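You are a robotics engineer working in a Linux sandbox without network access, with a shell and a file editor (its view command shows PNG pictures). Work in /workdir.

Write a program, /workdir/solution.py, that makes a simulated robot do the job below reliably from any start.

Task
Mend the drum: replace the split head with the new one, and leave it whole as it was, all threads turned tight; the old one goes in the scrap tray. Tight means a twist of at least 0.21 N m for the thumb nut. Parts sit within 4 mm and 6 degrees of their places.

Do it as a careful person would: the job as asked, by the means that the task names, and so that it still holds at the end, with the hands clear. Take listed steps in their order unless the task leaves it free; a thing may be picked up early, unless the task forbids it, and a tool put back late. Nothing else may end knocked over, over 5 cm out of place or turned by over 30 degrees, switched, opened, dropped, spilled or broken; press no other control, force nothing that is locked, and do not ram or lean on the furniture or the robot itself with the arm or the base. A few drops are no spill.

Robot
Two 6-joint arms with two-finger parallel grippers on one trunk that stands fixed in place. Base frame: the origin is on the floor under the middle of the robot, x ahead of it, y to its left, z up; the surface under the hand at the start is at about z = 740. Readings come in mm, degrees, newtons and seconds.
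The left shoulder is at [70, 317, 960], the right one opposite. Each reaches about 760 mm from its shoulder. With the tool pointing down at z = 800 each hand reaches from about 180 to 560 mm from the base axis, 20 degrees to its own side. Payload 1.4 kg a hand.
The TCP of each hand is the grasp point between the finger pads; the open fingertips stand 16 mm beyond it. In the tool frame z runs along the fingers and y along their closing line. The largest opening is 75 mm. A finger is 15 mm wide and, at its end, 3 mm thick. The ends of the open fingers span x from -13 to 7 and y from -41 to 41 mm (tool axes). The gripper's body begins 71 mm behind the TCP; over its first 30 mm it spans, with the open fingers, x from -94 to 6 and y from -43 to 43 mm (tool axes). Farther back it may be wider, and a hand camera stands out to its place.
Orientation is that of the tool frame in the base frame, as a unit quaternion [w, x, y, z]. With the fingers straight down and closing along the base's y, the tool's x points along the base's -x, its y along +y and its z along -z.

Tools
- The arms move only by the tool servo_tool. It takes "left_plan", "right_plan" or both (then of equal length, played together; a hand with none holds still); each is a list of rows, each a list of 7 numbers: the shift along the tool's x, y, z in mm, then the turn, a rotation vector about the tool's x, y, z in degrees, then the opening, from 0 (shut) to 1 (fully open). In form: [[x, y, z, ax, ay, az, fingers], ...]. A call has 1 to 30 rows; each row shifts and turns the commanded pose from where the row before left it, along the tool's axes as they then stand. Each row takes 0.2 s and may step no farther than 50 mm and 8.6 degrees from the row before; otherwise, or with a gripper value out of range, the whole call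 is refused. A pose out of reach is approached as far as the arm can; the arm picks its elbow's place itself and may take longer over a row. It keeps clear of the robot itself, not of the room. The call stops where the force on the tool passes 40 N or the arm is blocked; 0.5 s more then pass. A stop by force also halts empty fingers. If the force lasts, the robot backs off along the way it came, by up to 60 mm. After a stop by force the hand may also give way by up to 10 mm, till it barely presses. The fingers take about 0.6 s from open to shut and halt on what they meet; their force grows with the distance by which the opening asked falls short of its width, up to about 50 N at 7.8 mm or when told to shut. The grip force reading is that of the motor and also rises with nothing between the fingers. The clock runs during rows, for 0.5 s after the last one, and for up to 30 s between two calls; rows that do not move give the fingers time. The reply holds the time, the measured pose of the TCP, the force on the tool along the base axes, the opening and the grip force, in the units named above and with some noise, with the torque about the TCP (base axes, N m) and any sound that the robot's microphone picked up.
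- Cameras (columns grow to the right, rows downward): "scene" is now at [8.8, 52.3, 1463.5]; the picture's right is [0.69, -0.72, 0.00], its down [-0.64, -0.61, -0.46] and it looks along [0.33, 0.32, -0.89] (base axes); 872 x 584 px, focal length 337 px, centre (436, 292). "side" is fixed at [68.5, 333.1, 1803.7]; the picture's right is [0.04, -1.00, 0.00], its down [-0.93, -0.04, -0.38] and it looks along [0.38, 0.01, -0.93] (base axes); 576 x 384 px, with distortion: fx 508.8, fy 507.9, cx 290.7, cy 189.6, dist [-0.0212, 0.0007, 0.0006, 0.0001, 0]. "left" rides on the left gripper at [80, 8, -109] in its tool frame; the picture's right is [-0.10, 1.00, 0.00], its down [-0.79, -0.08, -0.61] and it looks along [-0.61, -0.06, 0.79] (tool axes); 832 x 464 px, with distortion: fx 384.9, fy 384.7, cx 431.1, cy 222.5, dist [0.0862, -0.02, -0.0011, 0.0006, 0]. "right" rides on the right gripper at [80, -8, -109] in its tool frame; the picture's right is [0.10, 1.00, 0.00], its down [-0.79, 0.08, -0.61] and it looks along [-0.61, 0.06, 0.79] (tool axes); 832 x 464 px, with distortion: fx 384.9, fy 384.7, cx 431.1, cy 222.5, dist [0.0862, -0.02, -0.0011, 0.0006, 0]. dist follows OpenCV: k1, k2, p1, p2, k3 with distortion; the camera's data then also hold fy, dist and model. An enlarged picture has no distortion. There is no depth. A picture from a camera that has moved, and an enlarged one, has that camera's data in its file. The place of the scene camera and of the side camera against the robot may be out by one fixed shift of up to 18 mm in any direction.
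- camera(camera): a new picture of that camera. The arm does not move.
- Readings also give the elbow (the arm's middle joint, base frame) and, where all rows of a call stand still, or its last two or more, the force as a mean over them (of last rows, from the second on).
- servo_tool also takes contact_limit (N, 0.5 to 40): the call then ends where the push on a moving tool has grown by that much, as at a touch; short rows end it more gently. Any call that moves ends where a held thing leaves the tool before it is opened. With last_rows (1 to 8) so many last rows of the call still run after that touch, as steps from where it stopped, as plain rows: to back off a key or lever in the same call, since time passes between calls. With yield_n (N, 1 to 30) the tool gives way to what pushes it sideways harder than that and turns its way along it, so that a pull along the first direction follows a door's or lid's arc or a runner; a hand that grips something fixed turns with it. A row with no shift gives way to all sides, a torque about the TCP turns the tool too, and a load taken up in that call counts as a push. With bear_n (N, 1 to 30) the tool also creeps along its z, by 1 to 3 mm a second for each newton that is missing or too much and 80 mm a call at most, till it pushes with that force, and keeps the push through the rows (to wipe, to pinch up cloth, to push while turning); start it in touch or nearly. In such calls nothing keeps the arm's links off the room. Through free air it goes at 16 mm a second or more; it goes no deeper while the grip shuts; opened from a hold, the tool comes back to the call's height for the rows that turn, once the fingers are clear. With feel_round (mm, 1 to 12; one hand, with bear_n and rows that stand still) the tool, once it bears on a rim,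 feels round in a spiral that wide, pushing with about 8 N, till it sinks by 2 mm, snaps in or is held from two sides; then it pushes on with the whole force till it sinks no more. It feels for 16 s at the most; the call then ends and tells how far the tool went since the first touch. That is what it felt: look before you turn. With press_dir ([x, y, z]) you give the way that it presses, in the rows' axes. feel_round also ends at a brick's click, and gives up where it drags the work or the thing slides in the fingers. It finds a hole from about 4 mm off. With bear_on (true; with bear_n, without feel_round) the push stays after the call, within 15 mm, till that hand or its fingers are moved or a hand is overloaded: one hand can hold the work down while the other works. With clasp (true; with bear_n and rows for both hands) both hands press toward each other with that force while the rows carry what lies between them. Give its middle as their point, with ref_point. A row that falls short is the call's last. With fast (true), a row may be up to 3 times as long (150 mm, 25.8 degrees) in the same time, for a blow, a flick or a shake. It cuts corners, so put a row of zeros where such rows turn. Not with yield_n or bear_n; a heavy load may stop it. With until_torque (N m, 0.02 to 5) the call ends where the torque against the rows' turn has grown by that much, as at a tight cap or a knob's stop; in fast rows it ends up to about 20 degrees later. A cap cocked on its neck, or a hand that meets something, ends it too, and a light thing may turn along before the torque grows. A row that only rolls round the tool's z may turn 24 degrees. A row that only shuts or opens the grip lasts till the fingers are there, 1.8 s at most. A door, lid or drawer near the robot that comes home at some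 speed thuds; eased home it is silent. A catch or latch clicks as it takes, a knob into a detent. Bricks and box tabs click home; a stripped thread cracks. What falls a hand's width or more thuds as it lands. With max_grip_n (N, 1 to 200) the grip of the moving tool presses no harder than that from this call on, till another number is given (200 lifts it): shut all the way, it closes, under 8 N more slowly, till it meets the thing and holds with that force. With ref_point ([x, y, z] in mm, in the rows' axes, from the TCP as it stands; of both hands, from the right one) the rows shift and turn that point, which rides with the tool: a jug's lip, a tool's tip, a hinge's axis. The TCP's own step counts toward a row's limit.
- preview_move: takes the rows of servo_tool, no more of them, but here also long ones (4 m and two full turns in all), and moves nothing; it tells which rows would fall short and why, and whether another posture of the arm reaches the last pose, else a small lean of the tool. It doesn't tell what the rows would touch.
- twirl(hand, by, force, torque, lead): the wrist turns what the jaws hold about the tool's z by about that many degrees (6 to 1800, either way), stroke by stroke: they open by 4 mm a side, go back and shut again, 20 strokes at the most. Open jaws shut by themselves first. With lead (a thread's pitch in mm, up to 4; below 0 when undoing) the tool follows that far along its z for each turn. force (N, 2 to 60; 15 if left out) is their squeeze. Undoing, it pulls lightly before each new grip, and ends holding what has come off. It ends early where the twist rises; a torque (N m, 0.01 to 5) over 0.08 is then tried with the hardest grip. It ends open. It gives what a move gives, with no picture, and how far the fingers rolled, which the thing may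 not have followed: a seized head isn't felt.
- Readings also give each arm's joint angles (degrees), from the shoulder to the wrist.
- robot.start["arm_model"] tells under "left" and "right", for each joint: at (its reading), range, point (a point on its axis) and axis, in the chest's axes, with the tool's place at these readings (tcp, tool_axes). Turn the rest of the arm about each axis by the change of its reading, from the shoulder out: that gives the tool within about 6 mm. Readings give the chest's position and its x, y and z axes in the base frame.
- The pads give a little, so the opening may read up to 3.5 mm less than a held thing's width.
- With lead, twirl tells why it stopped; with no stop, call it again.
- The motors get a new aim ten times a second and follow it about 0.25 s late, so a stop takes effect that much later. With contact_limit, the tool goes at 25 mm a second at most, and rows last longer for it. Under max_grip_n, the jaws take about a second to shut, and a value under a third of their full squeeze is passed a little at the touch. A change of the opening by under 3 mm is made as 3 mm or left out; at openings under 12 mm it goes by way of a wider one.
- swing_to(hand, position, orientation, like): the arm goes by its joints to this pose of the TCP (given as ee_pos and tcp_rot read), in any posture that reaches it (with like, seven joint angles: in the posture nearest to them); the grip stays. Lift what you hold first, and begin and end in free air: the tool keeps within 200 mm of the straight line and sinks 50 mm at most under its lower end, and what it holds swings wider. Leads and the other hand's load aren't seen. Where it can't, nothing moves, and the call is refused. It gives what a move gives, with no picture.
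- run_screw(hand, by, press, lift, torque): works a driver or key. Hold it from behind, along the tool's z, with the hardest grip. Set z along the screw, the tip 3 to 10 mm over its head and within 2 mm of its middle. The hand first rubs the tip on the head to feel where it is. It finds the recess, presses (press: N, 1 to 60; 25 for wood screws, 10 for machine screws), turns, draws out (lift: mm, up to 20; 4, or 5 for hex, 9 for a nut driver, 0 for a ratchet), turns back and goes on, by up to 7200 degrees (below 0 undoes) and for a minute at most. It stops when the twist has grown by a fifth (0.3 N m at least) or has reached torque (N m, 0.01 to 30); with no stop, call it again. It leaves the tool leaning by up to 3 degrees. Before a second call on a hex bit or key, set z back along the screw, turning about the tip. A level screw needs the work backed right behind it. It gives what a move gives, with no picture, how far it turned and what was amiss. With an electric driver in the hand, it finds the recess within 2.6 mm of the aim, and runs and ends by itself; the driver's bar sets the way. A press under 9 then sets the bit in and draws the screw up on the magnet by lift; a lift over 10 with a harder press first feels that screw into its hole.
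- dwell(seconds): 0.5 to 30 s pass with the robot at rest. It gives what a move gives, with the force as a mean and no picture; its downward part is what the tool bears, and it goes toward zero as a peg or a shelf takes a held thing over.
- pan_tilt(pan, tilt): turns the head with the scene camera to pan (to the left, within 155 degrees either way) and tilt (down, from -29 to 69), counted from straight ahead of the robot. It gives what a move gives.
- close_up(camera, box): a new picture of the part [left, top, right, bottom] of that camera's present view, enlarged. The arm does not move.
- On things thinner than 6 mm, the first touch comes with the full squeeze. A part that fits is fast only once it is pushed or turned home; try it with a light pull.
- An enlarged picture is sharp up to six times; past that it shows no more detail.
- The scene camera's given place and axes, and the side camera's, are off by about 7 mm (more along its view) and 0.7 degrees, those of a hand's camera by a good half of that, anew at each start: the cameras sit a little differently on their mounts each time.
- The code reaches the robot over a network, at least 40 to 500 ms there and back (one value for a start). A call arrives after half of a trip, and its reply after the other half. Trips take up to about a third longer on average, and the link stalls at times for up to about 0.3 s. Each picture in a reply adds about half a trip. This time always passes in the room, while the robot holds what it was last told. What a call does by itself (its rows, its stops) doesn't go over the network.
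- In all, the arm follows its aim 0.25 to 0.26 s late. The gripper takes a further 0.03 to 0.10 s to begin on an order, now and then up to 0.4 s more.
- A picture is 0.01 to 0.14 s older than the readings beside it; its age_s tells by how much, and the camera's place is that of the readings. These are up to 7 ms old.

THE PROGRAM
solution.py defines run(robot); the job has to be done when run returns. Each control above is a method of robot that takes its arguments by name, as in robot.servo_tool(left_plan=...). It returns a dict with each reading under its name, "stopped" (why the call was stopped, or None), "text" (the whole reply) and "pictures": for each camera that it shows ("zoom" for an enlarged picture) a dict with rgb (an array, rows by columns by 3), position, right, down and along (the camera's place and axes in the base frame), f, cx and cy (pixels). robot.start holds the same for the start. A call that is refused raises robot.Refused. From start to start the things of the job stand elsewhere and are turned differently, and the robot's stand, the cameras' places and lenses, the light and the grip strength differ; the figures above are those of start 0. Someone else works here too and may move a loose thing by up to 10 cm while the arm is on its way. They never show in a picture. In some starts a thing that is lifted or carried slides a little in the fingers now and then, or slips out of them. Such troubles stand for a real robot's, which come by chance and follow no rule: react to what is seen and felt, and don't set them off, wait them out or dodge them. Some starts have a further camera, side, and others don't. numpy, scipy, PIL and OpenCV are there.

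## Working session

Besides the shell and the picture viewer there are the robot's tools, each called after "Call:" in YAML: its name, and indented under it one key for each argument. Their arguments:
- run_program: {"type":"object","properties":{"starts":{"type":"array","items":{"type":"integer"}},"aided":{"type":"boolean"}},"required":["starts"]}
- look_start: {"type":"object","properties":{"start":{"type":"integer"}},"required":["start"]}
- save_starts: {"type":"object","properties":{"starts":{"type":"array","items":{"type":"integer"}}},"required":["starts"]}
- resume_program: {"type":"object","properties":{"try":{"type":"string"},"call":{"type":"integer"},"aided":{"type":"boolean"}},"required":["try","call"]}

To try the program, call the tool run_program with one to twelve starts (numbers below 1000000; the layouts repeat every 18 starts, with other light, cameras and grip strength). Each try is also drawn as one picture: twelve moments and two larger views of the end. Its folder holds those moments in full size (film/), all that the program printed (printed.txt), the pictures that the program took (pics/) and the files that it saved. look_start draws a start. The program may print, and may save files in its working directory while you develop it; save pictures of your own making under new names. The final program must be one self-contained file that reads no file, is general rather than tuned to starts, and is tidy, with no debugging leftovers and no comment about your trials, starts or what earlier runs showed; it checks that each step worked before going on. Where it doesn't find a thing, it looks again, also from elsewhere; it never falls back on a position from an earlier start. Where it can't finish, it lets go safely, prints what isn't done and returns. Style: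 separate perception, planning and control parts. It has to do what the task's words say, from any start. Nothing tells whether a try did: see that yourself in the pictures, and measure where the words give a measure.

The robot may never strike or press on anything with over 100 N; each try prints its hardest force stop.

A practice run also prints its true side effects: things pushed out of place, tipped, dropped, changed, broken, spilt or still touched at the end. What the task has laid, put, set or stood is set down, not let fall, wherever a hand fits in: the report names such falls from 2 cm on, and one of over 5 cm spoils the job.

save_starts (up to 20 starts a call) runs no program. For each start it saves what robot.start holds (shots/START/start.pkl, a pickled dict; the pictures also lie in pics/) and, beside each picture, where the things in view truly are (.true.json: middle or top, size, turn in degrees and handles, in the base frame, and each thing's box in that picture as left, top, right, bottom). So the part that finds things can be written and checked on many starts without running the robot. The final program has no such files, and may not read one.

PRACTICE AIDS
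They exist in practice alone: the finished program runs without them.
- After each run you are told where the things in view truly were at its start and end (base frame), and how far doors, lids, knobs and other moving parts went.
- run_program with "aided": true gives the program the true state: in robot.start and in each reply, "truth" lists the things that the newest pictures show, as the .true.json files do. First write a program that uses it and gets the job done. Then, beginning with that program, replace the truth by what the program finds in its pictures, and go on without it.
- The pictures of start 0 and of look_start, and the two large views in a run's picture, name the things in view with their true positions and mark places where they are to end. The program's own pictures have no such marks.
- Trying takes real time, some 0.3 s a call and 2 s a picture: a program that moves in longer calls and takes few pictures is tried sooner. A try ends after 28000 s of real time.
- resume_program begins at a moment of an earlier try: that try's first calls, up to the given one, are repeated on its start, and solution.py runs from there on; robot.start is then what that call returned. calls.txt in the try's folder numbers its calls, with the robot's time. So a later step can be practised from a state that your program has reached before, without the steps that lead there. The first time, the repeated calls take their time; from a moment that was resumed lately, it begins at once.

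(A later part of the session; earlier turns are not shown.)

```bash
cd /workdir && cat src/70_nuts.py
```

```text
# ======================================================================================
# The job: thumb nuts
# ======================================================================================

KNOB_FIRM, KNOB_HARD = 24.0, 18.0       # openings asked of fingers that hold a knob, and that tighten it


class NutWork:
    """Turns the thumb nut of one rod in strokes about its own axis."""

    HOVER = 13.0        # rise of the hand at which the fingers pass over the knob
    LOWEST = 2.5        # a nut nearer to its seat than this is taken higher up, so that the fingers pass over the hoop
    RELEASE = 6.0       # turns over its seat at which a nut leaves the thread
    SLACK = 0.38        # turns over its seat at which a nut just clears the hoop

    # Twists in N m as the wrist reads them, which adds about 0.05 of its own friction.
    BEARING, LEAST, SNUG, FULL = 0.17, 0.26, 0.34, 0.45

    def __init__(self, crew, i):
        self.world, self.eyes, self.i, self.name = crew.world, crew.eyes, i, NUTS[i]
        self.arm = crew.take_arm(needed(plan_strokes(self.world, crew.reaches, i), f"the {self.name} is out of reach").side)
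        self.strokes = needed(plan_strokes(self.world, [self.arm.reach], i), f"the {self.name} is out of reach")
        self.azimuth = self.entry = self.strokes.middle     # of the hand now, and as it last went down round the knob
        self.leads, self.least_astray = {}, np.inf
        note('NUT', i, self.strokes.side, self.strokes.lean, round(self.strokes.lo), round(self.strokes.hi), 't', self.arm.reply['t'])  #DBG

    @property
    def undone(self):
        """Turns by which the nut stands over its seat."""
        return self.world.fitted[self.name][2, 3] - NUT_SEAT

    def grip_pose(self, azimuth, rise=0.0):
        return nut_grip(self.world.rod(self.i, NUT_SEAT + max(self.undone, self.LOWEST) + rise), azimuth, self.strokes.lean)

    def arc(self, azimuth, step, offset=np.zeros(3), rise=0.0, drift=np.zeros(3)):
        """Read joint values that carry the hand round the nut, and by a drift, and then rest."""
        shares = np.r_[gentle_shares(int(abs(azimuth - self.azimuth) / step) + 2), 1]
        poses = [shift(*(s * drift)) @ self.grip_pose(self.azimuth + s * (azimuth - self.azimuth), rise) for s in shares]
        return list(self.arm.joints(np.array(poses) @ shift(*offset)))

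    def approach(self, first, last):
        """Come over the nut and look at it from both ends of a stroke that will run from first to last."""
        self.arm.travel(self.arm.joints(self.grip_pose(last, self.HOVER + 10)), NUT_CLEAR)
        self.azimuth = last
        self.eyes.confirm(self.arm, "drum")
        self.swing((first + last) / 2)
        self.regrip(first)

    def let_go(self):
        """Open and raise the fingers over the knob; one that has caught on the hoop is turned back out."""
        arm, hover = self.arm, self.grip_pose(self.azimuth, self.HOVER)
        for more in (0, 7):
            arm.glide(shift(z=more) @ hover, opening=NUT_CLEAR, fast=True)
            if arm.miss(hover)[2] < 9:
                return
            note('   let go miss', arm.miss(hover), arm.width, arm.force)  #DBG
        arm.play(self.arc(self.entry, 6, rise=self.HOVER), KNOB_FIRM + 8)
        raise Mishap(f"the fingers did not come free of the {self.name}")

    def swing(self, azimuth):
        """Let go, go round over the knob, and look."""
        self.let_go()
        self.arm.play(self.arc(azimuth, 24, rise=self.HOVER), fast=True)
        self.azimuth = azimuth
        if not self.eyes.look(self.arm, "drum"):
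            raise Mishap("the drum is not seen under the hand")

    def regrip(self, azimuth):
        """Bring the open fingers round the knob where the next stroke begins."""
        self.swing(azimuth)
        self.entry = azimuth
        self.leads[azimuth] = self.arm.settle(self.grip_pose(azimuth), 7, self.leads.get(azimuth, np.zeros(3)))

    def homing(self, degrees):
        """A drift of the hand that draws a drum which has crept back toward its place, as long as that helps."""
        share = self.world.share_astray()
        self.least_astray = min(self.least_astray, share)
        if share > max(self.least_astray + 0.06, 0.4):
            return np.zeros(3)
        astray = self.world.rod(self.i, drum="home") - self.world.rod(self.i)
        distance = np.linalg.norm(astray) + 1e-9
        return astray / distance * np.clip(0.5 * (distance - 5), 0, 9) * min(abs(degrees) / 90, 1)

    def stroke(self, azimuth, step=None, press=0.0, opening=KNOB_FIRM, **options):
        """Close on the knob and turn it to an azimuth; returns whether a torque that was asked for ended that."""
        arm, start, asked = self.arm, self.arm.tool, azimuth - self.azimuth
        step = step or 24 - 0.4 * abs(self.strokes.lean)
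        offset = np.clip(arm.miss(self.grip_pose(self.azimuth)), (-3, 0, -3), (3, 0, 1.5))
        path = self.arc(azimuth, step, offset, drift=self.homing(asked) + (asked / 360 - press) * UP)
        try:
            twisted = arm.play(path, opening, fast=step > 8.5, **options)
        finally:
            turned = asked / 2 + wrap(heading(arm.tool[:, 1]) - heading(start[:, 1]) - asked / 2)
            self.azimuth += turned
            self.world.fitted[self.name] = rod_pose(self.i, NUT_SEAT + max(self.undone + turned / 360, 0))
            self.world.touch()
        note('   stroke %.1f -> %.2f' % (turned, self.undone), twisted or '', 'homing', self.homing(asked)[:2], 'end miss', arm.miss(self.grip_pose(self.azimuth) @ shift(*offset)), 'w', arm.width, 'Mz', arm.torque[2], 'F', arm.force)  #DBG
        if arm.width < KNOB_FIRM + 2:
            raise Mishap(f"the {self.name} is not between the fingers")
        return twisted

    def drum_yaw(self):
        """How far the drum stands turned from its place; it is looked at again if it has been touched."""
        if self.world.touched and not any(self.eyes.look(viewer, "drum") for viewer in (self.eyes.scene, self.arm)):
            raise Mishap("the drum is not seen")
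        return heading(self.world.astray()[:, 0])

    # --- off

    def loosen(self):
        """Undo the first bit slowly, and see that the drum does not turn along."""
        before = self.drum_yaw()
        self.stroke(self.azimuth + 25, step=4)
        along = self.drum_yaw() - before
        if along > 10:
            self.stroke(self.azimuth - along, step=4)
            raise Mishap(f"the drum turns along with the {self.name}")

    def run_up(self, undone):
        """Spin the nut up until it stands so many turns over its seat."""
        strokes = self.strokes
        while self.undone < undone - 0.07:
            if self.azimuth > strokes.hi - 20:
                self.regrip(strokes.lo)
            self.stroke(min(strokes.hi, self.azimuth + 360 * (undone - self.undone)))

    def take_off(self):
        strokes = self.strokes
        self.approach(strokes.lo, strokes.hi)
        if self.undone < 0.1:
            self.loosen()
        self.run_up(self.RELEASE - 0.1)
        half = min(strokes.span, 120) / 2
        for _ in range(8):
            self.regrip(strokes.middle - half)
            self.stroke(strokes.middle + half, step=10, press=-2.5, until_torque=self.LEAST)
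            if self.lift_off():
                return
        raise Mishap(f"the {self.name} does not come off")

    def lift_off(self):
        """Draw the gripped nut off its rod; returns False if it still holds."""
        arm, world, start, counted = self.arm, self.world, self.arm.tool, self.world.fitted[self.name]
        arm.relax()
        arm.glide(shift(z=13) @ start, step=3)
        note('   lift', arm.tool[:3, 3] - start[:3, 3], arm.force, tr(self))  #DBG
        if arm.tool[2, 3] - start[2, 3] > 6:
            arm.hold(self.name, inv(start) @ world.place("drum") @ rod_pose(self.i, NUT_SEAT + THREAD))
            world.remove(self.name)
            arm.glide(shift(z=30) @ start, step=8, free=True)
            self.eyes.check_load(arm)
            if self.eyes.look(arm, "drum"):
                return True
            arm.unload()
            world.fitted[self.name] = counted
        arm.glide(start, step=3)
        return False

    # --- on

    def run_down(self):
        """Spin the nut down until it just clears the hoop, which then cannot tip when another nut is drawn up."""
        strokes = self.strokes
        self.approach(strokes.hi, strokes.lo)
        while self.undone > self.SLACK + 0.06:
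            if self.azimuth < strokes.lo + 20:
                self.regrip(strokes.hi)
            goal = max(strokes.lo, self.azimuth - 360 * (self.undone - self.SLACK))
            twisted = self.stroke(goal, press=2.5 * (self.undone > THREAD - 1), until_torque=self.LEAST)
            if twisted and min(self.inch(-7), self.inch(-7)) > self.LEAST:
                self.world.fitted[self.name] = SEATS[self.name]
        self.swing(self.azimuth)

    def inch(self, degrees):
        """Turn the nut by a short step with the hardest grip; returns the twist that the step met."""
        if self.azimuth + degrees < self.strokes.lo:
            self.regrip(self.strokes.hi)
        self.stroke(self.azimuth + degrees, step=4, press=0.5, opening=KNOB_HARD)
        note('   twist', degrees, self.arm.torque[2], tr(self))  #DBG
        return -np.sign(degrees) * self.arm.torque[2]

    def draw_up(self, goal, steps=1):
        """Turn the nut on until the twist has kept to a goal for so many steps, the drum turns along or the fingers slip;
        returns the twist that was reached."""
        before, twists = self.drum_yaw(), [self.inch(-7)]
        while sum(twists[-steps:]) < steps * goal and sum(twist > self.LEAST for twist in twists[-8:]) < 8:
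            if twists[-1] > self.BEARING and self.drum_yaw() < before - 2:
                break
            if len(twists) > 20 * THREAD:
                raise Mishap(f"the {self.name} does not meet its seat")
            twists.append(self.inch(-7 if twists[-1] > 0.7 * self.BEARING else -20))
        self.arm.relax()
        note('DRAWN', self.i, goal, steps, np.round(twists, 2).tolist(), 'drum %.1f' % (heading(self.world.astray()[:, 0]) - before))  #DBG
        self.world.fitted[self.name] = SEATS[self.name]
        return max(twists[-4:])

    def snug(self):
        """Draw the nut up lightly."""
        self.approach(self.strokes.hi, self.strokes.lo)
        self.draw_up(self.SNUG)
        self.swing(self.azimuth)

    def prove(self):
        """Draw the nut up, once a short turn back has shown that it bears on the hoop.
        One that has only jammed on its thread is undone by a turn first."""
        strokes = self.strokes
        self.approach(strokes.hi, strokes.lo)
        for attempt in range(6):
            self.draw_up(self.SNUG)
            if self.inch(8) > self.BEARING:
                self.draw_up(self.SNUG, 3)
                self.swing(self.azimuth)
                return
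            self.run_up(1.0)
            self.regrip(strokes.hi - strokes.span * (attempt + 1) / 10)
        raise Mishap(f"the {self.name} does not bear on the hoop")

    def tighten(self):
        """Draw the nut up fully, with another grip where one gives out too soon."""
        strokes = self.strokes
        self.approach(strokes.hi, strokes.lo)
        for attempt in range(6):
            if self.draw_up(self.FULL, 3) > (self.SNUG if attempt < 3 else self.LEAST):
                self.swing(self.azimuth)
                return
            self.regrip(strokes.hi - strokes.span * (attempt + 1) / 10)
        raise Mishap(f"the {self.name} does not get tight")


class NutCarry:
    """Carries the thumb nut of one rod to the table and back."""

    def __init__(self, crew, i, keep_out=()):
        self.crew, self.world, self.eyes = crew, crew.world, crew.eyes
        self.i, self.name, self.keep_out = i, NUTS[i], keep_out

    def pick_up(self, pinch):
        arm, world = self.crew.take_arm(needed(pinch, f"the {self.name} is out of reach").side), self.world
        note('PICK', self.name, pinch.side, round(pinch.azimuth), pinch.lean, pinch.height, pinch.square, pinch.roll, 'tilt %.0f' % tilt_of(world.pose(self.name)))  #DBG
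        arm.travel(arm.joints(shift(z=30) @ pinch.pose(world.pose(self.name))), NUT_WIDE)
        tilt = tilt_of(world.pose(self.name))
        self.eyes.confirm(arm, self.name)
        nut = world.pose(self.name)
        if abs(tilt_of(nut) - tilt) > 20:
            raise Mishap(f"the {self.name} lies otherwise than it seemed")
        arm.settle(pinch.pose(nut), 8, free=True)
        arm.grip(33)
        arm.hold(self.name, pinch.held(inv(arm.tool) @ nut))
        world.remove(self.name)
        arm.glide(shift(z=35) @ arm.tool, step=10, opening=KNOB_FIRM if pinch.height > KNOB_FOOT else 0, free=True)
        self.eyes.check_load(arm)

    def set_down(self):
        """Stand the held nut on the table, at another place if the hand is held back over the first.
        One that the hand cannot stand upright is laid down for a second pinch."""
        arm, world = self.crew.arm, self.world
        for place, azimuth in itertools.islice(nut_spots(world, arm.reach, arm.load_pose, world.rod(self.i), self.keep_out), 3):
            note('  spot', place, round(azimuth), 'lean %.0f' % held_lean(arm.load_pose))  #DBG
            arm.travel(arm.joints(carrying(arm.load_pose, place + 20 * UP, azimuth)))
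            self.eyes.check_load(arm)
            if arm.lower(carrying(arm.load_pose, place, azimuth), early=7):
                return self.let_go()
            arm.back_off()
        return self.lay_down()

    def lay_down(self):
        arm = self.crew.arm
        T = needed(plan_laying(self.world, self.crew.reaches, arm.reach, self.name, arm.load_pose, arm.tool),
                   f"there is no place for the {self.name}")
        note('  lay', T[:2, 3], round(heading(T[:, 1]) - 90), 'lean %.0f tilt %.0f' % (held_lean(arm.load_pose), tilt_of(T @ arm.load_pose)))  #DBG
        arm.travel(arm.joints(shift(z=20) @ T))
        self.eyes.check_load(arm)
        arm.lower(T)
        self.let_go()

    def let_go(self):
        arm = self.crew.arm
        arm.relax()
        self.world.lay(self.name, nut_at_rest(arm.tool @ arm.load_pose))
        arm.unload()
        arm.grip(max(33, arm.width + 4))
        arm.glide(shift(z=30) @ arm.tool, step=10, opening=NUT_WIDE)
        self.eyes.confirm(arm, self.name)

    def righting(self):
        """A pinch toward standing the nut up. If there is none, the nut is first carried to a freer place."""
        world, reaches = self.world, self.crew.reaches
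        if plan_righting(world, reaches, self.name)[1] is None:
            self.pick_up(plan_any_pinch(world, reaches, self.name))
            self.lay_down()
        return plan_righting(world, reaches, self.name)[1]

    def stand(self):
        """Leave the nut standing on the table; one that has fallen takes more than one move."""
        for _ in range(5):
            if self.world.stands_on(self.name, 0):
                return
            if not self.crew.load:
                self.pick_up(self.righting())
            self.set_down()
        raise Mishap(f"the {self.name} does not stand")

    def fetch(self):
        """Bring the nut to its rod; it is set down and taken anew until it sits well enough in the fingers."""
        crew, world = self.crew, self.world
        for _ in range(5):
            if not crew.load:
                pinch = None if world.toppled(self.name) else plan_fetch(world, crew.reaches, self.i)
                self.pick_up(pinch or self.righting())
            azimuth = plan_slip(world, crew.arm.reach, self.i, crew.arm.load_pose)
            if azimuth is not None:
                return self.slip_on(azimuth)
            self.set_down()
        raise Mishap(f"the {self.name} cannot be brought to its rod")

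    def slip_on(self, azimuth):
        """Lower the held nut over its rod and leave it there."""
        arm, world, lead = self.crew.arm, self.world, np.zeros(3)
        arm.travel(arm.joints(carrying(arm.load_pose, world.rod(self.i, ROD_TOP + 28), azimuth)))
        self.eyes.confirm(arm, "drum")
        for attempt in range(8):
            arm.glide(carrying(arm.load_pose, world.rod(self.i, ROD_TOP + 26) + lead, azimuth), step=6)
            self.eyes.look(arm, "drum")
            tip = self.eyes.rod_tip(arm, self.i)

            def miss():
                return apply(arm.tool, arm.load_pose[:3, 3]) - tip
            for _ in range(3):
                T = carrying(arm.load_pose, tip + lead, azimuth)
                arm.glide(shift(z=-5) @ T, step=4)
                landing = miss()
                if landing[2] > -2.5:
                    arm.wind(shift(z=-5) @ T, 0, 1.5 + 0.2 * attempt, 2)
                arm.glide(shift(z=-12) @ T, step=4)
                world.touch()
                note('INSERT', attempt, lead, 'landing', landing, 'miss', miss(), 'F', arm.force)  #DBG
                if miss()[2] < -4.5:
                    break
                lead = lead - landing * [0.7, 0.7, 0]
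                arm.glide(shift(z=12) @ T, step=6)
            self.eyes.check_load(arm)
            if -11.5 < miss()[2] < -4.5 and np.hypot(*miss()[:2]) < 5:
                arm.relax()
                arm.unload()
                world.fitted[self.name] = rod_pose(self.i, NUT_SEAT + THREAD)
                arm.glide(shift(z=25) @ arm.tool, step=8, opening=NUT_CLEAR)
                return
        raise Mishap(f"the {self.name} does not go over its rod")
```

```bash
cd /workdir && cat src/75_hoop.py src/80_heads.py src/27_fallen.py
```

```text
# ======================================================================================
# The job: the hoop
# ======================================================================================

class HoopWork:
    """Carries the hoop by a pinch on its wall."""

    def __init__(self, crew, side):
        self.crew, self.world, self.eyes = crew, crew.world, crew.eyes
        self.arm = crew.take_arm(side)

    def enter(self, grip):
        """Bring the open fingers round the hoop's wall, however it lies; returns the hoop's pose."""
        arm, world = self.arm, self.world
        arm.travel(arm.joints(world.pose("hoop") @ shift(z=35) @ grip), HOOP_CLEAR)
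        self.eyes.confirm(arm, "drum" if "hoop" in world.fitted else "hoop")
        arm.settle(world.pose("hoop") @ grip, 6, free=True)
        return world.pose("hoop")

    def take(self, grip):
        """Pinch the hoop and lift it clear of the rods."""
        arm, world, hoop = self.arm, self.world, self.enter(grip)
        arm.hold("hoop", shift(y=arm.miss(hoop @ grip)[1]) @ inv(arm.tool) @ hoop)
        world.remove("hoop")
        rise = 38
        if flat_distance(hoop[:3, 3], world.place("drum")[:3, 3]) < 2 * ROD_CIRCLE:
            rise = max(rise, TABLE + ROD_TOP + 35 - apply(hoop, HOOP.rim)[:, 2].min())
            world.touch()
        arm.hoist(rise, 4, opening=0, free=True)
        self.eyes.check_load(arm)

    def let_go(self):
        self.arm.relax()
        self.arm.unload()
        self.arm.glide(shift(z=40) @ self.arm.tool, step=10, opening=HOOP_CLEAR)

    def slide_home(self, grip):
        """Slide the finished drum by its hoop toward the place from which it has crept."""
        arm, world = self.arm, self.world
        self.enter(grip)
        arm.grip(0)
        goal = world.place("home") @ inv(world.place("drum")) @ arm.tool
        moved = inv(arm.tool) @ world.place("drum")
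        arm.glide(goal, step=3)
        note('SLIDE miss', arm.miss(goal), arm.force)  #DBG
        world.estimator.put("drum", arm.tool @ moved)
        world.touch()
        self.let_go()

    def set_down(self, spot):
        arm = self.arm
        arm.travel(arm.joints(shift(z=25) @ spot @ inv(arm.load_pose)))
        self.eyes.check_load(arm)
        if not arm.lower(spot @ inv(arm.load_pose)):
            raise Mishap("the hoop did not meet the table")
        self.world.stand("hoop", levelled(arm.tool @ arm.load_pose, TABLE))
        self.let_go()
        self.eyes.confirm(arm, "hoop")

    def offset(self, quarter):
        """The held hoop's pose in the drum's frame."""
        return inv(self.world.place("drum") @ quarter) @ self.arm.tool @ self.arm.load_pose

    def measure(self, quarter):
        """Where each hole of the held hoop is against the foot of its rod."""
        arm = self.arm
        if arm.width < 1 or not self.eyes.sight(arm):
            self.eyes.check_load(arm)
            self.eyes.look(arm, "drum")
        return np.array([(self.offset(quarter) @ rod_pose(i) - rod_pose(i))[:3, 3] for i in range(4)])

    def put_on(self, quarter):
        """Thread the four ears over the rods; where they rest on the tips, other turns of the hoop are tried too."""
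        arm, world, lead = self.arm, self.world, np.eye(4)
        turns = itertools.cycle([quarter @ turn(z=yaw) for yaw in (0, 1.5, -1.5, 0)])

        def goal(height):
            return world.place("drum", height) @ quarter @ lead @ inv(arm.load_pose)

        self.eyes.look(self.eyes.scene, "drum")
        arm.travel(arm.joints(goal(ROD_TOP + 25)))
        self.eyes.check_load(arm)
        self.measure(quarter)
        for attempt in range(12):
            arm.glide(goal(ROD_TOP + 8), step=3)
            miss = self.offset(quarter)
            holes = self.measure(quarter)
            note('HOVER', attempt, holes.ravel(), 'miss', miss[:2, 3], round(heading(miss[:, 0]), 1))  #DBG
            if np.linalg.norm(holes[:, :2], axis=1).max() < 1.6 + 0.15 * attempt:
                arm.glide(goal(ROD_TOP - 3), step=2)
                arm.wind(goal(ROD_TOP - 3), ROD_TOP - HOOP_SEAT + 1, 1.5 + 0.1 * attempt, 2)
                world.touch()
                holes = self.measure(quarter)
                note('DOWN', attempt, holes.ravel(), arm.force)  #DBG
                if holes[:, 2].max() < ROD_TOP - 8 and holes[:, 2].mean() < HOOP_SEAT + 5:
                    world.fitted["hoop"] = SEATS["hoop"]
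                    self.let_go()
                    return
                quarter = next(turns)
            lead = lead @ upright(-0.7 * miss[0, 3], -0.7 * miss[1, 3], 0, -0.7 * heading(miss[:, 0]))
            arm.glide(goal(ROD_TOP + 25), step=6)
        raise Mishap("the hoop does not go over the rods")


# ======================================================================================
# The job: the heads
# ======================================================================================

class HeadWork:
    """Carries a head by its edge, with the hand coming from the side."""

    def __init__(self, crew, name, source, target):
        self.world, self.eyes, self.name = crew.world, crew.eyes, name
        if crew.load:
            roll = 90 if crew.arm.load_pose[1, 2] * tool_turn(0, 90, 90)[2, 1] > 0 else -90
            self.taking = self.leaving = plan_side_grip(self.world, crew.arm.reach.holding(), roll, target)[1]
        else:
            _, self.taking, self.leaving = plan_head_move(self.world, crew.reaches, source, target)
        if self.leaving is None:
            raise Mishap(f"no arm can carry the {name} from the {source} to the {target}")
        fresh = self.leaving.side not in crew.calibrated
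        self.arm = crew.take_arm(self.leaving.side)
        if fresh and not crew.load:
            _, *grips = plan_head_move(self.world, [self.arm.reach], source, target)
            self.taking, self.leaving = grips if grips[1] else (self.taking, self.leaving)
        note('HEAD', source, self.taking.side, self.taking.roll, self.taking.azimuth, self.taking.pitch, self.leaving.azimuth, self.leaving.pitch, 't', self.arm.reply['t'])  #DBG

    def enter(self, name, level, depth):
        """Bring the open fingers round the head's edge; returns where that edge is."""
        arm, grip = self.arm, self.taking

        def edge():
            return grip.edge(self.world.place(name, level)[:3, 3])
        arm.travel(arm.joints(grip.pose(edge() + 25 * UP, -25, HEAD_CLEAR)), HEAD_CLEAR)
        self.eyes.confirm(arm, name)
        arm.glide(grip.pose(edge() - 4 * UP, -20, HEAD_CLEAR), step=6, free=True)
        self.eyes.look(arm, name, doubts=Eyes.DOUBTS[:2])
        T = grip.pose(edge() - 4 * UP, depth, HEAD_CLEAR)
        arm.glide(T, step=4)
        note('   enter miss', arm.miss(T), arm.force)  #DBG
        if np.linalg.norm(arm.miss(T)) > 9:
            raise Mishap(f"the fingers did not get round the {self.name}")
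        return edge()

    def lift(self, depth, rise, drift=(0, 0, 0)):
        """Close on the head, which then lies flat between the pads, and raise it."""
        arm, flat = self.arm, SideGrip(self.arm.name, self.taking.roll, 0, 0)
        arm.grip(0)
        by_ring = arm.width < HEAD_HEIGHT - 5
        arm.hold(self.name, inv(flat.pose(flat.edge(np.zeros(3)), *((5, arm.width + 1) if by_ring else (depth, HEAD_HEIGHT)))))
        self.world.remove(self.name)
        arm.hoist(rise, 6, drift, free=True)
        self.eyes.check_load(arm)

    def tilted(self, edge, lever, more=0.0):
        """Where the near edge is once the head, hinged so far ahead of it, lies along the fingers."""
        tilt = np.radians(self.taking.pitch + more)
        return edge + lever * (np.sin(tilt) * UP + (1 - np.cos(tilt)) * self.taking.ahead)

    def take_from_shell(self):
        """Tilt the head up on the lower finger until it lies along the fingers, and only then close them."""
        arm, grip = self.arm, self.taking
        edge = self.enter("drum", HEAD_SEAT, SHALLOW - 1)
        self.world.touch()
        arm.glide(grip.pose(edge + 20 * UP, SHALLOW, HEAD_CLEAR), step=4)
        arm.glide(grip.pose(self.tilted(edge, HEAD_RADIUS + SHELL_RADIUS, 1), SHALLOW + 5, HEAD_HEIGHT), step=4)
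        self.lift(SHALLOW + 3, 40, 3 * grip.ahead)

    def take_from_rest(self):
        arm, world, grip = self.arm, self.world, self.taking
        q = plan_view(arm.reach, arm.mount, world.place(self.name, 40)[:3, 3], 0, 280, 40)
        if q is not None:
            arm.travel(q, Arm.FULL_WIDTH)
            self.eyes.confirm(arm, self.name)
        edge = self.enter(self.name, NEW_HEAD_LEVEL, DEEP)
        arm.glide(grip.pose(self.tilted(edge, 125), DEEP, HEAD_HEIGHT), step=4)
        world.stand("rest", world.place(self.name))
        self.lift(DEEP, 45)

    def open(self):
        """Let the held head down on the lower finger."""
        self.arm.unload()
        self.arm.grip(24)
        self.arm.grip(HEAD_CLEAR)

    def leave_in_tray(self):
        """Stand the far edge on the tray's floor, then lower the near edge on the lower finger."""
        arm, world, grip = self.arm, self.world, self.leaving

        def touching():
            T = grip.pose(tray_edge(world, grip), SHALLOW, HEAD_HEIGHT)
            return shift(z=TABLE + TRAY_FLOOR - apply(T @ arm.load_pose, HEAD.rim)[:, 2].min()) @ T
        self.eyes.look(self.eyes.scene, "tray")
        arm.travel(arm.joints(shift(z=35) @ touching()))
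        self.eyes.check_load(arm)
        self.eyes.confirm(arm, "tray")
        arm.glide(shift(z=-5) @ touching(), step=5)
        edge, rises = tray_edge(world, grip), np.arange(10.0, 30, 3)
        self.open()
        free = arm.reach.ease([grip.pose(edge + rise * UP, SHALLOW, HEAD_CLEAR) for rise in rises], HEAD_CLEAR) > 3
        rise = rises[np.argmax(free)] if free.any() else rises[-1]
        world.stand(self.name, shift(*(edge + HEAD_RADIUS * grip.ahead)), (8, 8, 1))
        arm.glide(grip.pose(edge + rise * UP, SHALLOW, HEAD_CLEAR), step=5)
        arm.glide(grip.pose(edge + (rise + 4) * UP, -12, HEAD_CLEAR), step=4)
        arm.glide(grip.pose(edge + 70 * UP, -12, HEAD_CLEAR), step=10)

    def lay_on_shell(self):
        """Hook the far side of the collar over the shell, then let the near side down on the lower finger."""
        arm, world, grip = self.arm, self.world, self.leaving

        def hooking(beyond, above):
            """The tool pose that has the collar's far lip so far beyond and above the shell's far rim."""
            lying = grip.turn @ arm.load_pose
            lip = apply(lying, SHELL_RADIUS * unit((grip.ahead @ lying[:3, :3]) * [1, 1, 0]))
            return shift(*(world.place("drum", SHELL_TOP + above)[:3, 3] + (SHELL_RADIUS + beyond) * grip.ahead - lip)) @ grip.turn
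        self.eyes.look(self.eyes.scene, "drum")
        arm.travel(arm.joints(hooking(4, 35)))
        for above in (10, -10):
            self.eyes.check_load(arm)
            self.eyes.look(arm, "drum", doubts=Eyes.DOUBTS[:2])
            self.eyes.sight(arm)
            arm.glide(hooking(4, above), step=4)
        arm.glide(hooking(-5, -13), step=2)
        world.touch()
        world.fitted[self.name] = SEATS[self.name]
        edge, across = grip.edge(world.place("drum", HEAD_SEAT)[:3, 3]), np.cross(UP, grip.ahead)
        edge += across * ((hooking(0, 0)[:3, 3] - edge) @ across)
        self.open()
        for rise, depth, step in ((SHELL_TOP - HEAD_SEAT + 6, 5, 4), (-3, 3, 3), (-3, -20, 5), (30, -25, 10)):
            arm.glide(grip.pose(edge + rise * UP, depth, HEAD_CLEAR), step=step)


def nudge_head(crew, name, T):
    """Push a head that lies askew on the shell, with the pose T in the drum's frame, toward its seat."""
    world = crew.world
    side, (high, clear, centred) = needed(plan_nudge(world, crew.reaches, crew.arm.name, T), f"no finger can push the {name} over")
    world.fitted[name] = T
    arm = crew.take_arm(side)
    arm.travel(arm.joints(world.place("drum") @ high), 0)
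    crew.eyes.confirm(arm, "drum")
    arm.settle(world.place("drum") @ clear, 8, free=True)
    arm.glide(world.place("drum") @ centred, step=2)
    note('NUDGE', side, untwist(T), 'miss', arm.miss(world.place("drum") @ centred), arm.force)  #DBG
    world.touch()
    world.fitted[name] = SEATS[name]
    for stop in (clear, high):
        arm.glide(world.place("drum") @ stop, step=8)


# ======================================================================================
# Perception: parts that have fallen or been moved
# ======================================================================================

class FallenSearch:
    """Searches one picture for a part that may lie in any way, on any of a few levels.
    ground(point) is the level at a point, and vacant(point) tells whether the part can have its middle there."""

    LEVELS = (2.0, NEW_HEAD_LEVEL, HEAD_SEAT + 14)

    def __init__(self, pic, camera, shape, ground, vacant, others):
        self.pic, self.camera, self.shape = pic, camera, shape
        self.ground, self.vacant, self.others = ground, vacant, others
        self.attitudes = [rested(shape, turn(z=360 * k / count) @ turn(y=tilt) @ shift(z=-shape.height / 2), 0)
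                          for tilt, count in shape.tilts.items() for k in range(count)]

    def guesses(self, near, radius):
        """(score, pose) for each attitude where its edges match best within a radius of a point, the best first."""
        eye, back, out = self.camera[:3, 3], inv(self.camera), []
        scale = self.pic.f[0] / np.linalg.norm(near - eye)
        cell = int(np.clip(max(2.5 * scale, radius * scale / 40), 2, 8))
        for attitude, level in itertools.product(self.attitudes, self.LEVELS):
            height = TABLE + level + middle_of(self.shape, attitude)[2]
            at = eye + (near - eye) * (height - eye[2]) / (near[2] - eye[2])
            if level > 5 and max(self.ground(at + radius * s * direction(a)) for a in range(0, 360, 30) for s in (0, 0.5, 1)) < level - 8:
                continue
            T = shift(at[0], at[1], TABLE + level) @ attitude
            for score, count, S in best_shifts(self.pic, self.shape, back @ T, radius * scale, cell, ()):
                ray = middle_of(self.shape, self.camera @ S) - eye
                middle = eye + ray * (height - eye[2]) / ray[2]
                if ray[2] < 0 and (level < 5 or abs(self.ground(middle) - level) < 8) and self.vacant(middle):
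                    out.append((score - 0.2 * count, shift(*(middle - at)) @ T))
        return sorted(out, key=lambda guess: -guess[0])

    def refined(self, T, reaches):
        """(fit, pose); the part may turn about its middle, and rise by a small share of its size."""
        middle = shift(*middle_of(self.shape, T))
        prior, tipping = inv(self.camera) @ middle, 2 if abs(T[2, 2]) > 0.999 else 8
        sigma = [10, 10, 3 + self.shape.radius / 8, tipping, tipping, 10]
        fit = refine(self.pic, Group([(self.shape, inv(middle) @ T)]), prior, prior, np.diag(1 / np.square(sigma)),
                     reaches, self.others)
        return fit, self.camera @ fit.T @ inv(middle) @ T

    def best(self, near, radius, hints=()):
        """The best (fit, pose) within a radius of a point; hints are poses that are worth trying."""
        def strongest(fits):
            return max(fits, key=lambda pair: pair[0].evidence, default=(Fit(np.eye(4)), np.eye(4)))

        places = []
        for _, T in self.guesses(near, radius):
            middle = middle_of(self.shape, T)
            if len(places) < 3 and all(np.linalg.norm(middle - place) > 30 for place in places):
                places.append(middle)
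        starts = [*hints, *(T for place in places for _, T in self.guesses(place, 25)[:12])]
        _, T = strongest([self.refined(T, (10, 7, 5, 3, 3)) for T in starts])
        _, T = strongest([self.refined(T @ turn(z=spin), (8, 5, 3, 3)) for spin in self.shape.spins])
        return strongest([self.refined(shift(*(k * self.shape.radius / 6 * unit(T[:3, 3] - self.camera[:3, 3]))) @ T, (6, 4, 3, 3))
                          for k in (0, -1, 1, -2, 2)])
```

```bash
cd /workdir && cat src/40_world.py
```

```text
# ======================================================================================
# Planning: what stands where, and how far an arm keeps from it
# ======================================================================================

PARKED = np.array([75.0, -17, 15, 72, 0, 0])            # of the left arm; the right one is its mirror image
HAND_CAMERA = (80, 0, -112)                             # in the tool's frame


def corner_distance(beside, above):
    """Signed distance from a prism, given the distances from its side and from its end."""
    return np.hypot(np.maximum(beside, 0), np.maximum(above, 0)) + np.minimum(np.maximum(beside, above), 0)


def body_clearance(balls):
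    """The gap between each ball (x, y, z, radius) and the room that the robot keeps free round its plate and trunk."""
    x, y, z, radius = np.moveaxis(balls, -1, 0)
    plate = corner_distance(np.maximum(x - PLATE[1, 0], np.abs(y) - PLATE[1, 1]), np.maximum(z - PLATE[1, 2], PLATE[0, 2] - z))
    return np.minimum(plate - 14, np.hypot(x, y) - 90) - radius


class World:
    """All that is known of the table and the parts. A part is fitted to the drum, stands somewhere, is held or is lost."""

    def __init__(self):
        self.estimator = Estimator()
        self.table = self.leaflet = None                    # top views of the distance to the edge of each
        self.surveyed = None                                # where the drum stood in those top views
        self.fitted = dict(AS_FOUND)                        # name: pose in the drum's frame
        self.standing = {}                                  # name: pose in the frame of its place on the table
        self.lost = {}                                      # name: pose at which it was last known
        self.touched = False                                # whether a hand was at the drum since it was last seen

    def place(self, name, height=0.0):
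        return self.estimator.place(name, height)

    def pose(self, name):
        if name in self.fitted:
            return self.place("drum") @ self.fitted[name]
        return self.place(name) @ self.standing.get(name, np.eye(4))

    def stand(self, name, T, sigma=(3, 3, 2)):
        self.estimator.put(name, T, sigma)
        self.standing[name] = inv(self.place(name)) @ T

    def toppled(self, name):
        return name in self.standing and tilt_of(self.standing[name]) > 0.1

    def stands_on(self, name, level):
        return name in self.standing and not self.toppled(name) and abs(self.standing[name][2, 3] - level) < 1

    def remove(self, name):
        self.fitted.pop(name, None)
        self.standing.pop(name, None)

    def lose(self, name, T):
        self.remove(name)
        self.lost[name] = T

    def touch(self):
        self.estimator.doubt("drum", 2, 1)
        self.touched = True

    def rod(self, i, height=0.0, drum="drum"):
        return (self.place(drum) @ rod_pose(i, height))[:3, 3]

    def astray(self):
        """The drum's pose against the place where it belongs."""
        return inv(self.place("home")) @ self.place("drum")

    def share_astray(self):
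        """How much of its leeway the drum has used up."""
        T = self.astray()
        return np.hypot(np.hypot(*T[:2, 3]) / 50, heading(T[:, 0]) / 30)

    def on_map(self, P):
        return P - self.place("survey")[:3, 3] + self.surveyed

    def ground(self, point):
        """The height at which a part that is let go over a point comes to lie."""
        if flat_distance(point, self.place("drum")[:3, 3]) < HEAD_RADIUS:
            return HEAD_SEAT + HEAD_HEIGHT
        if "rest" in self.standing and flat_distance(point, self.place("rest")[:3, 3]) < 35:
            return NEW_HEAD_LEVEL
        return TRAY_FLOOR if np.abs(apply(inv(self.place("tray")), point)[:2]).max() < TRAY_HALF else 0.0

    def lay(self, name, T):
        """Note a part that was found at a pose; one that lies about level on the ground is taken to do so exactly."""
        level = self.ground(T[:3, 3])
        flat = tilt_of(T) < (25 if name in NUTS else 3.5) and abs(T[2, 3] - TABLE - level) < 9 and level < HEAD_SEAT
        self.stand(name, levelled(T, TABLE + level) if flat else T)

    def vacant(self, name, middle):
        """Whether a lost part can have its middle at a point: off the leaflet, and not in the place of a like part."""
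        like = [other for other in (*self.standing, *(set(self.fitted) & set(NUTS)))
                if other != name and not isinstance(SHAPES[other], Block) and (other in NUTS) == (name in NUTS)]
        return (TopView.lookup(self.leaflet, self.on_map(middle)) > 0
                and all(np.linalg.norm(middle_of(SHAPES[other], self.pose(other)) - middle) > 24 for other in like))

    def cylinders(self):
        """(name, foot, radius, height) of upright cylinders that hold the round things."""
        middle, hoop_on = self.place("drum")[:3, 3], "hoop" in self.fitted
        out = [("drum", middle, HEAD_RADIUS, HEAD_SEAT + HEAD_HEIGHT)]
        out += [("fitted hoop", middle, HEAD_RADIUS, HOOP_SEAT + HOOP_HEIGHT)] * hoop_on
        for i, nut in enumerate(NUTS):
            foot = self.rod(i)
            out += [("lug", foot, 10, 46), (f"rod {i}", foot, 4, ROD_TOP)] + [("fitted hoop", foot, 13, NUT_SEAT)] * hoop_on
            if nut in self.fitted:
                out.append((f"knob {i}", foot, KNOB_RADIUS, self.fitted[nut][2, 3] + NUT_HEIGHT))
        for name in self.standing:
            shape, T = SHAPES[name], self.pose(name)
            middle, cos, sin = middle_of(shape, T), abs(T[2, 2]), np.hypot(*T[:2, 2])
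            out.append((name, middle * [1, 1, 0] + TABLE * UP, shape.radius + sin * shape.height / 4,
                        middle[2] - TABLE + cos * shape.height / 2 + sin * shape.radius))
        return out

    def clearance(self, balls, ignore=()):
        """The gap between each ball (x, y, z, radius) and the nearest obstacle."""
        def prism(side, top):
            return corner_distance(side, P[..., 2] - top)

        P = balls[..., :3]
        gap = P[..., 2] - (-np.inf if "table" in ignore else TABLE)
        if self.leaflet is not None:
            gap = np.minimum(gap, prism(TopView.lookup(self.leaflet, self.on_map(P)), TABLE + LEAFLET_HEIGHT) - 15)
        if "tray" in self.estimator.slots and "tray" not in ignore:
            wall = np.abs(np.abs(apply(inv(self.place("tray")), P)[..., :2]).max(-1) - TRAY_HALF + 2.5) - 2.5
            gap = np.minimum(gap, prism(wall, TABLE + TRAY_HEIGHT))
        for name, foot, radius, height in self.cylinders() if "drum" in self.estimator.slots else []:
            if name not in ignore:
                gap = np.minimum(gap, prism(np.hypot(P[..., 0] - foot[0], P[..., 1] - foot[1]) - radius, TABLE + height))
        return gap - balls[..., 3]


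def hand_balls(width):
    """Balls (x, y, z, radius) in the tool's frame that stand for the fingers, the gripper and its camera."""
    levels, backs, thick = np.array(Fingers.SECTIONS)[::-1].T
    balls = []
    for z in (16, 9, 2, -5, -11, -18, -26, -36, -48, -62):
        back, side = np.interp(z, levels, backs), width / 2 + np.interp(z, levels, thick)
        balls += [(x, y, z, 0) for x in np.linspace(back, 6, int((6 - back) / 16) + 2) for y in (-side, side)]
        balls += [(back, y, z, 0) for y in (-side / 3, side / 3) if z < -15]
    balls += [(x, y, z, 0) for x in (-94, -44, 6) for y in (-44, 0, 44) for z in (-71, -101)]
    return np.array(balls + [(-44, 0, -125, 38), (-44, 0, -160, 38), (30, 0, -135, 18), (*HAND_CAMERA, 31)], float)


def rim_balls(shape, T):
    return np.column_stack([apply(T, shape.rim), np.zeros(len(shape.rim))])


class Reach:
    """Which poses one arm can take and how clear of everything it then is."""

    HAND = np.array([(-4, 0, 2, 16), (-12, 0, -20, 26), (-28, 0, -46, 40), (-44, 0, -88, 62), (-44, 0, -135, 48),
                     (30, 0, -130, 28), (*HAND_CAMERA, 35)], float)

    def __init__(self, world, side, kin):
        self.world, self.side, self.kin = world, side, kin
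        self.load = np.zeros((0, 4))                        # balls of a held thing in the tool's frame
        self.other_arm = np.zeros((0, 4))

    def holding(self, balls=()):
        """This arm as it would be with another load, or with none."""
        other = copy.copy(self)
        other.load = np.reshape(balls, (-1, 4))
        return other

    def joints(self, T):
        return self.world.estimator.joints(self.side, T)

    def tool(self, q):
        return self.world.estimator.tool(self.side, q)

    def balls(self, q, width, as_read=False):
        """Balls in the base frame for the hand, its load and the forearm, at rows of joint values."""
        T = self.kin.forward(q) if as_read else self.tool(q)
        hand = np.vstack([hand_balls(width), self.load])
        _, elbow, first, wrist = self.kin.frames(q)[0]
        links = np.stack([wrist, first, (2 * first + elbow) / 3, (first + 2 * elbow) / 3, elbow], -2)
        P = np.concatenate([hand[:, :3] @ np.swapaxes(T[..., :3, :3], -1, -2) + T[..., None, :3, 3], links], -2)
        radii = np.broadcast_to(np.r_[hand[:, 3], 44, 44, 40, 40, 45], P.shape[:-1])
        return np.concatenate([P, radii[..., None]], -1)

    def bulk(self, q):
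        """(centres, radii) of balls that fill the whole arm, for what it hides from the scene camera."""
        T, points = self.tool(q), self.kin.frames(q)[0]
        hand = self.HAND[:, :3] @ np.swapaxes(T[..., :3, :3], -1, -2) + T[..., None, :3, 3]
        links = [np.linspace(a, b, n, axis=-2) for a, b, n in zip(points[:-1], points[1:], (6, 7, 3))]
        return np.concatenate([hand, *links], -2), np.r_[self.HAND[:, 3], np.full(16, 44)]

    def hidden_share(self, poses, points, eye):
        """For each tool pose, the share of some points that the arm hides from an eye."""
        centres, radii = self.bulk(self.joints(np.asarray(poses)))
        rays = (eye - points) / np.linalg.norm(eye - points, axis=-1, keepdims=True)
        beside = np.linalg.norm(np.cross(centres[..., None, :] - points, rays), axis=-1)
        return (beside < radii[:, None]).any(-2).mean(-1)

    def room(self, q, width, ignore=(), margin=3.0):
        """Least gap for each row of joint values; far below zero where they are out of reach."""
        q = np.asarray(q)
        gaps = np.full(q.shape[:-1], -999.0)
        ok = self.kin.margin(q) > margin
        if ok.any():
            balls = self.balls(q[ok], width)
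            gap = np.minimum(self.world.clearance(balls, ignore), body_clearance(self.balls(q[ok], width, as_read=True)))
            for x in self.other_arm:
                gap = np.minimum(gap, np.linalg.norm(balls[..., :3] - x[:3], axis=-1) - balls[..., 3] - x[3])
            hand, upper_arm = balls[:, :-5], np.linspace(self.kin.base, balls[:, -1, :3], 4)[:3, :, None]
            own = np.linalg.norm(hand[..., :3] - upper_arm, axis=-1).min(0) - hand[..., 3] - 50
            gaps[ok] = np.minimum(gap.min(-1), own.min(-1))
        return gaps

    def ease(self, poses, width, ignore=()):
        """How freely the arm takes each tool pose: its gap to things and to its joints' limits, 15 at the most."""
        q = self.joints(np.asarray(poses))
        return np.minimum(np.minimum(self.room(q, width, ignore), self.kin.margin(q) - 2), 15)

    def goes_plainly(self, start, goal):
        """Whether the shut hand gets from one pose to another without a detour."""
        return Router(self, *self.joints(np.array([start, goal])), 0, 10).plain() is not None

    def route(self, start, goal, width):
        """Joint values to pass through on a clear way from start to goal; None if no way is found."""
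        for gap in (32.0, 20.0, 10.0, 3.0):
            router = Router(self, start, goal, width, gap)
            stops = router.plain() if gap > 20 else router.find()
            note('   route', stops and len(stops) - 2, gap)  #DBG
            if stops:
                return stops[1:]
        return None


class Router:
    """Finds a way in joint space that keeps a gap to everything; near its ends it may be as close as they are."""

    WEIGHTS = np.array([1, 1, 1, 0.5, 0.5, 0.35])

    def __init__(self, reach, start, goal, width, gap):
        self.reach, self.kin, self.width, self.gap = reach, reach.kin, width, gap
        self.ends = np.array([start, goal])
        self.end_rooms = reach.room(self.ends, width, margin=-20)
        self.end_places = self.kin.forward(self.ends)[:, :3, 3]
        self.margin = min(self.kin.margin(self.ends).min() - 1, 2)

    def clear(self, q):
        away = np.linalg.norm(self.kin.forward(q)[..., None, :3, 3] - self.end_places, axis=-1)
        need = np.minimum((self.end_rooms - 3 + 0.2 * away).min(-1), self.gap)
        return self.reach.room(q, self.width, margin=self.margin) >= need

    def passable(self, *stops):
        return all(self.clear(np.linspace(a, b, int(np.abs(b - a).max() / 2.5) + 6)).all() for a, b in zip(stops[:-1], stops[1:]))

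    def lifted(self, q, rise):
        T = self.kin.forward(q)
        inward = -direction(heading(T[:3, 3] - self.kin.base))
        for pull in (0, 40, 80, 140, -40, -80) if rise else ():
            high = self.kin.inverse(shift(*(rise * UP + pull * inward)) @ T)
            if self.kin.margin(high) > 2:
                return [high]
        return []

    def plain(self):
        """A way up, across and down; None if none of these is clear."""
        start, goal = self.ends
        for a, b in sorted(itertools.product((0, 40, 90, 160), repeat=2), key=sum):
            stops = [start, *self.lifted(start, a), *self.lifted(goal, b), goal]
            if self.passable(*stops):
                return stops
        return None

    def find(self):
        return self.plain() or self.shortened(self.search())

    def search(self):
        """Grow a random tree of ways from each end until the two meet."""
        rng = np.random.default_rng(0)
        trees = [[[end]] + [[end, q] for q in self.lifted(end, 40) if self.passable(end, q)] for end in self.ends]

        def nearest(tree, targets):
            gaps = np.linalg.norm((targets[:, None] - [way[-1] for way in tree]) * self.WEIGHTS, axis=-1)
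            return [tree[k] for k in gaps.argmin(1)], gaps.min(1)

        for _ in range(60):
            noise = rng.normal(0, (25, 35, 35, 12, 15, 60), (40, 6)) * rng.random((40, 1))
            noise[:, 3] -= noise[:, 1] + noise[:, 2]
            targets = self.ends[0] + rng.random((40, 1)) * (self.ends[1] - self.ends[0]) + noise
            for tree in trees:
                ways, gaps = nearest(tree, targets)
                tips = np.array([way[-1] for way in ways])
                steps = np.linspace(tips, tips + (targets - tips) * np.minimum(12 / gaps, 1)[:, None], 7)[1:]
                tree += [way + [q] for way, q, ok in zip(ways, steps[-1], self.clear(steps).all(0)) if ok]
            ways, gaps = nearest(trees[1], np.array([way[-1] for way in trees[0][-60:]]))
            for k in np.argsort(gaps)[:3]:
                first, second = trees[0][-60:][k], ways[k]
                if self.passable(first[-1], second[-1]):
                    return first + second[::-1]
        return None

    def shortened(self, stops):
        if stops is None:
            return None
        out, k = [stops[0]], 0
        while k < len(stops) - 1:
            k = next((j for j in range(len(stops) - 1, k + 1, -1) if self.passable(stops[k], stops[j])), k + 1)
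            out.append(stops[k])
        return out
```

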